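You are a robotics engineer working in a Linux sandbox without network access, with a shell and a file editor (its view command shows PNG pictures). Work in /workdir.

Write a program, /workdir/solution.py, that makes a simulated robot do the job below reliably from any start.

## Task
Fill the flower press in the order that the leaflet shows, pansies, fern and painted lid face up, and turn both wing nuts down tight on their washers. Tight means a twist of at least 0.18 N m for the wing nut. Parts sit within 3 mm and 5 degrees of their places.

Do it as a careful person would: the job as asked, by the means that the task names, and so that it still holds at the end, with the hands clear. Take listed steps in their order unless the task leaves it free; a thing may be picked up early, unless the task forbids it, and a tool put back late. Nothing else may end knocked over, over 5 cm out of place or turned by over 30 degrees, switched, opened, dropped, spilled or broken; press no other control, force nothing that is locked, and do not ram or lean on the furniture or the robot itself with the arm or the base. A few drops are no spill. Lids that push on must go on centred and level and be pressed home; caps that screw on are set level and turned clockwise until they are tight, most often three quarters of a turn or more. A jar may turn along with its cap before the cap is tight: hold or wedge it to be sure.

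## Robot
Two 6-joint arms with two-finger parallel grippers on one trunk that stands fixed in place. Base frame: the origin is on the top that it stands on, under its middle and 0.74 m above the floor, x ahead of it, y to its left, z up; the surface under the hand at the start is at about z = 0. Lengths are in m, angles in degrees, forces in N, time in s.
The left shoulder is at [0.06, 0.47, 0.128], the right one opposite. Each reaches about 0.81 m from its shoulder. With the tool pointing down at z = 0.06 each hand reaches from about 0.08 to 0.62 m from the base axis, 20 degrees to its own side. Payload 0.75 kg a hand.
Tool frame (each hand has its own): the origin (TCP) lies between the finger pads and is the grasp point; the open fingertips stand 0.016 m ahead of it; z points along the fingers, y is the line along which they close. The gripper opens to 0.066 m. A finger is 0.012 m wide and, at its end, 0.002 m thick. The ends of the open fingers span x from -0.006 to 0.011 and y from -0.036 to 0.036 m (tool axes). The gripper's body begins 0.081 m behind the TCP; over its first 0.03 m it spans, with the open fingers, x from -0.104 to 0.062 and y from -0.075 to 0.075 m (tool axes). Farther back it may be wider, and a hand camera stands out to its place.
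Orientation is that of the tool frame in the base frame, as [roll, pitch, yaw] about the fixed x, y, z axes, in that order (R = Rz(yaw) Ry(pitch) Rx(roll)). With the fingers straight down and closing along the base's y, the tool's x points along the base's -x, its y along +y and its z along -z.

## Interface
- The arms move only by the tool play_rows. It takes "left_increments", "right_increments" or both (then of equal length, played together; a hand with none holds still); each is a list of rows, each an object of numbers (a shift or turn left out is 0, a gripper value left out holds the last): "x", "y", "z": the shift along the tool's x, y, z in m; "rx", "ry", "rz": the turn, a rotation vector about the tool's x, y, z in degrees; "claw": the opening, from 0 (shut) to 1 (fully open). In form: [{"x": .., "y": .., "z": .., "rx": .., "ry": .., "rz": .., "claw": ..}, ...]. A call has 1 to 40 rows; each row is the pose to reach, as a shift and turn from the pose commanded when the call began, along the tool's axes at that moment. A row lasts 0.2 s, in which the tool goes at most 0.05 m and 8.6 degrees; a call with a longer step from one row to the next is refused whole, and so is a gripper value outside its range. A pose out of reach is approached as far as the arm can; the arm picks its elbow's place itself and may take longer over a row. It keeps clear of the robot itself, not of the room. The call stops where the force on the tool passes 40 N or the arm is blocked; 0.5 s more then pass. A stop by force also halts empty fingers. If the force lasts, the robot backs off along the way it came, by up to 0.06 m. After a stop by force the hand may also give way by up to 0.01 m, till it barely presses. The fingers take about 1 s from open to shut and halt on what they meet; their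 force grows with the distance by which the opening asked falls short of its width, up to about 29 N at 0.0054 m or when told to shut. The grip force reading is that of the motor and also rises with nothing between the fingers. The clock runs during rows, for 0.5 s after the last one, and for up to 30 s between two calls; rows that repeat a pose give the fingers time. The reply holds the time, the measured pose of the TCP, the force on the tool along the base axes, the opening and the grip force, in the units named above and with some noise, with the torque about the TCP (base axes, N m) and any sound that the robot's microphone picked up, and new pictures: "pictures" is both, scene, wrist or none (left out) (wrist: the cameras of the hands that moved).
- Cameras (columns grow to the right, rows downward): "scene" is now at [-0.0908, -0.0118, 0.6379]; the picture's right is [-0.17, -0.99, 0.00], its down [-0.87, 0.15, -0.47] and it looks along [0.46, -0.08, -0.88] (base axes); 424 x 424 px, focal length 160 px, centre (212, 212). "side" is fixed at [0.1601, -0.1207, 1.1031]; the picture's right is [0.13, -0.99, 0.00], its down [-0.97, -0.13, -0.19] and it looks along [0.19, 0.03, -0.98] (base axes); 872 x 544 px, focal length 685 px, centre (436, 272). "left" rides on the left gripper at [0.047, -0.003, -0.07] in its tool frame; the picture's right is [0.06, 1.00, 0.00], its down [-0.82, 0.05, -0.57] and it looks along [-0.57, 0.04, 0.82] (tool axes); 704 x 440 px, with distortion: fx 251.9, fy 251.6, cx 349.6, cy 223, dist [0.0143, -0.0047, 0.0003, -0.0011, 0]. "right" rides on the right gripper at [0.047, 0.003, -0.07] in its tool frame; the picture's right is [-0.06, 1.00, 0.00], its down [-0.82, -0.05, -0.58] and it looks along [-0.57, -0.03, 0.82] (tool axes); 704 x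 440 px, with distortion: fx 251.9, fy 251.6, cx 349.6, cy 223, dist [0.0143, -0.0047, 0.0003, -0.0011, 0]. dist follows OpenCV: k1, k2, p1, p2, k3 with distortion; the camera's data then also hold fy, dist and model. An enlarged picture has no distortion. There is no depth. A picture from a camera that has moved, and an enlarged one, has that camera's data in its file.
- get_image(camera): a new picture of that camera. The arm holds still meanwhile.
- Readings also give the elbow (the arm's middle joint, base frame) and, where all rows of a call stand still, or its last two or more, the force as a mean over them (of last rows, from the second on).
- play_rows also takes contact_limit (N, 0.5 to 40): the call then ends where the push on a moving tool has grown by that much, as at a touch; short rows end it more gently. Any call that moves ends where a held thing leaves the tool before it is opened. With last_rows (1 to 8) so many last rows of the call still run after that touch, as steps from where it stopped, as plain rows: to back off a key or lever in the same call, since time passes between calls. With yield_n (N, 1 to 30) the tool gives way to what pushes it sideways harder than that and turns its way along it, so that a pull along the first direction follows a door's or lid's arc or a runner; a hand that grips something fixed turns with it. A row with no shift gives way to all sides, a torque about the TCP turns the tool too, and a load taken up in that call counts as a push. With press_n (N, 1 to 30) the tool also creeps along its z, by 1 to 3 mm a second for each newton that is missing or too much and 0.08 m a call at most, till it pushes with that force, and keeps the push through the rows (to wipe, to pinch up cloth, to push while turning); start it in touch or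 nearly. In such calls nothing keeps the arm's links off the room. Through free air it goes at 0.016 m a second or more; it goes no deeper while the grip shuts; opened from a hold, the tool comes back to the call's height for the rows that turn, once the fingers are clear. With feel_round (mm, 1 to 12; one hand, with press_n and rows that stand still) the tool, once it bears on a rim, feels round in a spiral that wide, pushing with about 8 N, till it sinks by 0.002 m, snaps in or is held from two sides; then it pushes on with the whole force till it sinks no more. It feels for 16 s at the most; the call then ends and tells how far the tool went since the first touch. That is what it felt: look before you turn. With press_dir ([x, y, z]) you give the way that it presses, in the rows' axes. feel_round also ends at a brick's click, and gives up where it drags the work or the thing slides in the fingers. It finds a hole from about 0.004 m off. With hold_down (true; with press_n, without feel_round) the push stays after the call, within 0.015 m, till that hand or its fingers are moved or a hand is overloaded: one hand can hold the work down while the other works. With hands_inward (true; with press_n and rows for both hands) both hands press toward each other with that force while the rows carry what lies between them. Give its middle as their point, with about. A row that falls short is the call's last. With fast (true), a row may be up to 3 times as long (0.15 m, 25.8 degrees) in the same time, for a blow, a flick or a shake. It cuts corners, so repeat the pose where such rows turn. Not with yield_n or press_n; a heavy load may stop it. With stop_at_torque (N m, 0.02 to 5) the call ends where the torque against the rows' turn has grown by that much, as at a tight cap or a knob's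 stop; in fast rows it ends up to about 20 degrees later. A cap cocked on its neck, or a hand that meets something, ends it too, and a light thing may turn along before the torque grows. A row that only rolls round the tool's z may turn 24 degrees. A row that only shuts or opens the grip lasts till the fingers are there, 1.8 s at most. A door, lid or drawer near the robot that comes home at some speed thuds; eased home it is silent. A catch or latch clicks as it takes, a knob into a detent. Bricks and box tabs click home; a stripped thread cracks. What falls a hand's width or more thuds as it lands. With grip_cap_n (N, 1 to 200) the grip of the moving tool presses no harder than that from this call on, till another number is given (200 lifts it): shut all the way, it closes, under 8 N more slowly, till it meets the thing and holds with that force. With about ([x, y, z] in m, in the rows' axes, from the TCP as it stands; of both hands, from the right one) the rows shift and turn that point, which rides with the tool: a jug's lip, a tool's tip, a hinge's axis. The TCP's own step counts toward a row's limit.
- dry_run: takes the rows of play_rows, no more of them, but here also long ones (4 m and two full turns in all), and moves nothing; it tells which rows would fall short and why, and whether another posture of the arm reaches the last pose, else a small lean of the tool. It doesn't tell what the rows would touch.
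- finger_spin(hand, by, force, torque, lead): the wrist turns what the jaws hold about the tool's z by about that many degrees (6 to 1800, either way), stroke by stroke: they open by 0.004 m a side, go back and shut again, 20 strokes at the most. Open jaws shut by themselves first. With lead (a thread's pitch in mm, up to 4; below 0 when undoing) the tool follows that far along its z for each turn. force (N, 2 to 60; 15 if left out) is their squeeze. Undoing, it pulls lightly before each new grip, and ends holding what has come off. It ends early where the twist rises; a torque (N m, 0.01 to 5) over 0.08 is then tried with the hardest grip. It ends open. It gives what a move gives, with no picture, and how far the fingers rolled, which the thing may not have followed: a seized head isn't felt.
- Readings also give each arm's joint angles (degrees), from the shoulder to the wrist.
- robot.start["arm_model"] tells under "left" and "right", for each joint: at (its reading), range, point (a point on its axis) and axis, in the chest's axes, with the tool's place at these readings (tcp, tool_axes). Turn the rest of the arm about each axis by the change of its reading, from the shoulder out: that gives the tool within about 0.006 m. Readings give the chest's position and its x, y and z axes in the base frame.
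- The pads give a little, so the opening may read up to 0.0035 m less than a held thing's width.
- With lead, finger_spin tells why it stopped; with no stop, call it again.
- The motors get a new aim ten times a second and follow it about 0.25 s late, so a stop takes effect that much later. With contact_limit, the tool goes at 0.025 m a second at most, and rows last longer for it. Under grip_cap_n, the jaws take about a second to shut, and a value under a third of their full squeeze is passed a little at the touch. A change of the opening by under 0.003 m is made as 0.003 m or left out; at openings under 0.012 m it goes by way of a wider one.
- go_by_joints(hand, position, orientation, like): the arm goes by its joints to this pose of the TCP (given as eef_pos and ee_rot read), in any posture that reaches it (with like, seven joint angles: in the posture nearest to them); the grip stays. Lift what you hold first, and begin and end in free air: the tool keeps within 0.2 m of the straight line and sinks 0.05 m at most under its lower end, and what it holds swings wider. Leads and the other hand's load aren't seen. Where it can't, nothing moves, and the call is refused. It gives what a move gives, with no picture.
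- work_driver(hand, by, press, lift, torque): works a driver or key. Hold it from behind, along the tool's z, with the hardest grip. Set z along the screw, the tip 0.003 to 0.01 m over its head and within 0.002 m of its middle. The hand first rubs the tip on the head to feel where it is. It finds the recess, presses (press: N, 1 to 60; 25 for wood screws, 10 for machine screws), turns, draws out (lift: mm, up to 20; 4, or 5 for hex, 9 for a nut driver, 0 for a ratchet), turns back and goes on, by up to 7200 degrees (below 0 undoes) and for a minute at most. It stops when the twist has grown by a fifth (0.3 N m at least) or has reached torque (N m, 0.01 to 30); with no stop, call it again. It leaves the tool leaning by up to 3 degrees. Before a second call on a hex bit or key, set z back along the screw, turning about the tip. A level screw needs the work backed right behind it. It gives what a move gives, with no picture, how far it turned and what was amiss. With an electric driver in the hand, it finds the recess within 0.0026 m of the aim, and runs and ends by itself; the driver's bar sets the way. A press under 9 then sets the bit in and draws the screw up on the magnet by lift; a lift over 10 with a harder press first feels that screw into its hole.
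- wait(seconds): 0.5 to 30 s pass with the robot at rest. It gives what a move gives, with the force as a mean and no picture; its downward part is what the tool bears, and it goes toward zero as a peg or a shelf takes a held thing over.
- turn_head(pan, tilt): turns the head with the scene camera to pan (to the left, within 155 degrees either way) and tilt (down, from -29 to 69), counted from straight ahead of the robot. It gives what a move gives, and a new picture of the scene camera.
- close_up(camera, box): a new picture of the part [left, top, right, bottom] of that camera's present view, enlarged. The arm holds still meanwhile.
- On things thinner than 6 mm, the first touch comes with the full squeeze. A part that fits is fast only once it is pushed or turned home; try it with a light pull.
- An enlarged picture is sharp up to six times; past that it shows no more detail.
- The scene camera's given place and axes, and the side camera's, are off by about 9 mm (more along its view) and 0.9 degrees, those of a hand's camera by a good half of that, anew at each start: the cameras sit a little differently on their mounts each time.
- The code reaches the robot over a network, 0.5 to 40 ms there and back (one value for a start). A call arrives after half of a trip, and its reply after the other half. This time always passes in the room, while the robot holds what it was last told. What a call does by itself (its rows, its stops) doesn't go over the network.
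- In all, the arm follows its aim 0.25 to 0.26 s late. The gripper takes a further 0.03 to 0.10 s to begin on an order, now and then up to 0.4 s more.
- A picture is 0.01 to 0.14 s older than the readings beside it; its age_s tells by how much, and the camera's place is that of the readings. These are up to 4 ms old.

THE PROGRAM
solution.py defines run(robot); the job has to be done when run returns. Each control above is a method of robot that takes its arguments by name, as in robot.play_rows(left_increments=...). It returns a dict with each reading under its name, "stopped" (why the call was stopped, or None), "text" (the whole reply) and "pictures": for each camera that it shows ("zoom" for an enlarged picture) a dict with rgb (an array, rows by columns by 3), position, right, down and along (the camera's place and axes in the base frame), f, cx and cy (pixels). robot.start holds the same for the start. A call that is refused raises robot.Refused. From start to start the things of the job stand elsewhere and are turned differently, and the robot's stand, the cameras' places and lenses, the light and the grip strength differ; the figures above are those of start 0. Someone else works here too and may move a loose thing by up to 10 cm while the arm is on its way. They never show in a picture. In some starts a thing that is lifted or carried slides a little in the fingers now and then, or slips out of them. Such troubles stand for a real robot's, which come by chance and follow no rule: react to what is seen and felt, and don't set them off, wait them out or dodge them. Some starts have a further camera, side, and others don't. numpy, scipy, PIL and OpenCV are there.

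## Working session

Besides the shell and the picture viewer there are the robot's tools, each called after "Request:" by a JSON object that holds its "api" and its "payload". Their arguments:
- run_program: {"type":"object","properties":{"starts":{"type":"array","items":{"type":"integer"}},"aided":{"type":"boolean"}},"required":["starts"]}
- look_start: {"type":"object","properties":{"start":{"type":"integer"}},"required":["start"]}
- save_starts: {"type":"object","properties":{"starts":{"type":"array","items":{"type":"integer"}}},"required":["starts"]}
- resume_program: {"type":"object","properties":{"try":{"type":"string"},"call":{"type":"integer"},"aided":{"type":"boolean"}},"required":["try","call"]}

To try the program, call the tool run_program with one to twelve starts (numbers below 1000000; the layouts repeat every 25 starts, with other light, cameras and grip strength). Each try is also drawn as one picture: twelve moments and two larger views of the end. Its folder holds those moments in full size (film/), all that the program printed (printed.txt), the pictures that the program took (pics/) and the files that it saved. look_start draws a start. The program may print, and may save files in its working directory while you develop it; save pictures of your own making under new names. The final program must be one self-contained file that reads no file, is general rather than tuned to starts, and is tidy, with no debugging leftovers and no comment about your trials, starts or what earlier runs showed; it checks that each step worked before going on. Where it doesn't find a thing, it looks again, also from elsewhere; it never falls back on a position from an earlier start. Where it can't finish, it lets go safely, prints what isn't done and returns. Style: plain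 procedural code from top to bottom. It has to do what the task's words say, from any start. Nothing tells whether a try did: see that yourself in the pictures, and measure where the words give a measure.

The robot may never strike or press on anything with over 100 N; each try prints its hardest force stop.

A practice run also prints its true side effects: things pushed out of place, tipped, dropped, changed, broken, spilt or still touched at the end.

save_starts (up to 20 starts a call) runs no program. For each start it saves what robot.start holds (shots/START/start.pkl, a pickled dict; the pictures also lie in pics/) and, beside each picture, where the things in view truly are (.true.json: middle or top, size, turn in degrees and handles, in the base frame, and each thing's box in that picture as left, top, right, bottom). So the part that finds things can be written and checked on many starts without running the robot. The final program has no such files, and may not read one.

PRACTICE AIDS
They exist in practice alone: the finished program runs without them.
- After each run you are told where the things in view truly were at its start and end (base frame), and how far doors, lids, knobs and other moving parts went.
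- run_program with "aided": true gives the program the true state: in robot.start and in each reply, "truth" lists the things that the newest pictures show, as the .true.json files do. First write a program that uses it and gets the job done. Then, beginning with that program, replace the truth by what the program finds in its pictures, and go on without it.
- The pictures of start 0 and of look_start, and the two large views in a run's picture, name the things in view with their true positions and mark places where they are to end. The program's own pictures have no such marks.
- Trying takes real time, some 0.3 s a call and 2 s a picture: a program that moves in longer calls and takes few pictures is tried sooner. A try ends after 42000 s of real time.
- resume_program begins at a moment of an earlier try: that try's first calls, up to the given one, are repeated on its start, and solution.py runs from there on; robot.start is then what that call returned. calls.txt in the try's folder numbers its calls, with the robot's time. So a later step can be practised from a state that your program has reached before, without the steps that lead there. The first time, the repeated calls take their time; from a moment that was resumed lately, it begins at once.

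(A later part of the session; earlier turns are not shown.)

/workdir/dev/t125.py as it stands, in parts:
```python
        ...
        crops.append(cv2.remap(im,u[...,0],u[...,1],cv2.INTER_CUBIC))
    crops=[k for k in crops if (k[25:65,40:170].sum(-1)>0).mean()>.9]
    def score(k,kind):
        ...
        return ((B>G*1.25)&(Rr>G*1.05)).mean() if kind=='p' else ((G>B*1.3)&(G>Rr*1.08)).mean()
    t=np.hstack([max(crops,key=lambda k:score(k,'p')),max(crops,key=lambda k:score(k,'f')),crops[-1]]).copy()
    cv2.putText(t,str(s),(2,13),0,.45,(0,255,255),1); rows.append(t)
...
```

View /workdir/pics/faces_060.png

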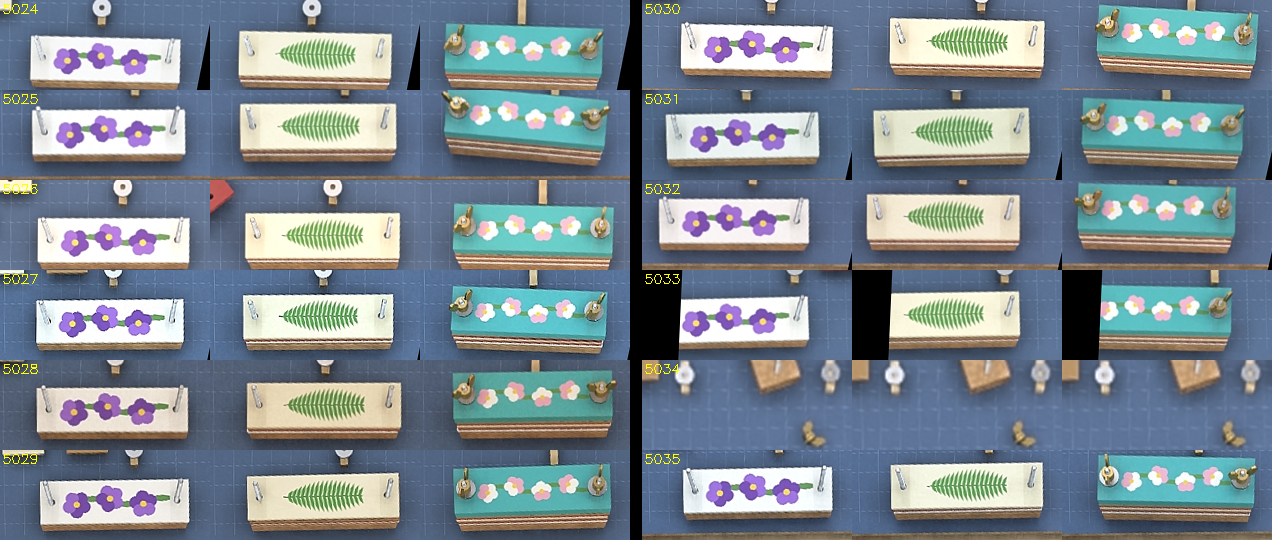

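```bash
cd /workdir; sed -e 's/^ends=.*/ends={5034:(.23,-.015)}/' -e 's/mean()>.9\]/mean()>.3]/' -e 's/crops\[-1\]\]/crops[-2],crops[-1]]/' -e "s#^cv2.imwrite.*#cv2.imwrite('pics/faces_5034.png',cv2.resize(rows[0],None,fx=1.5,fy=1.5))#" dev/t125.py > dev/t126.py; python3 dev/t126.py
```

```text
(no output)
```

View /workdir/pics/faces_5034.png

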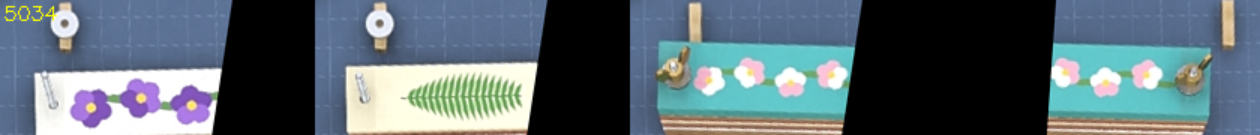

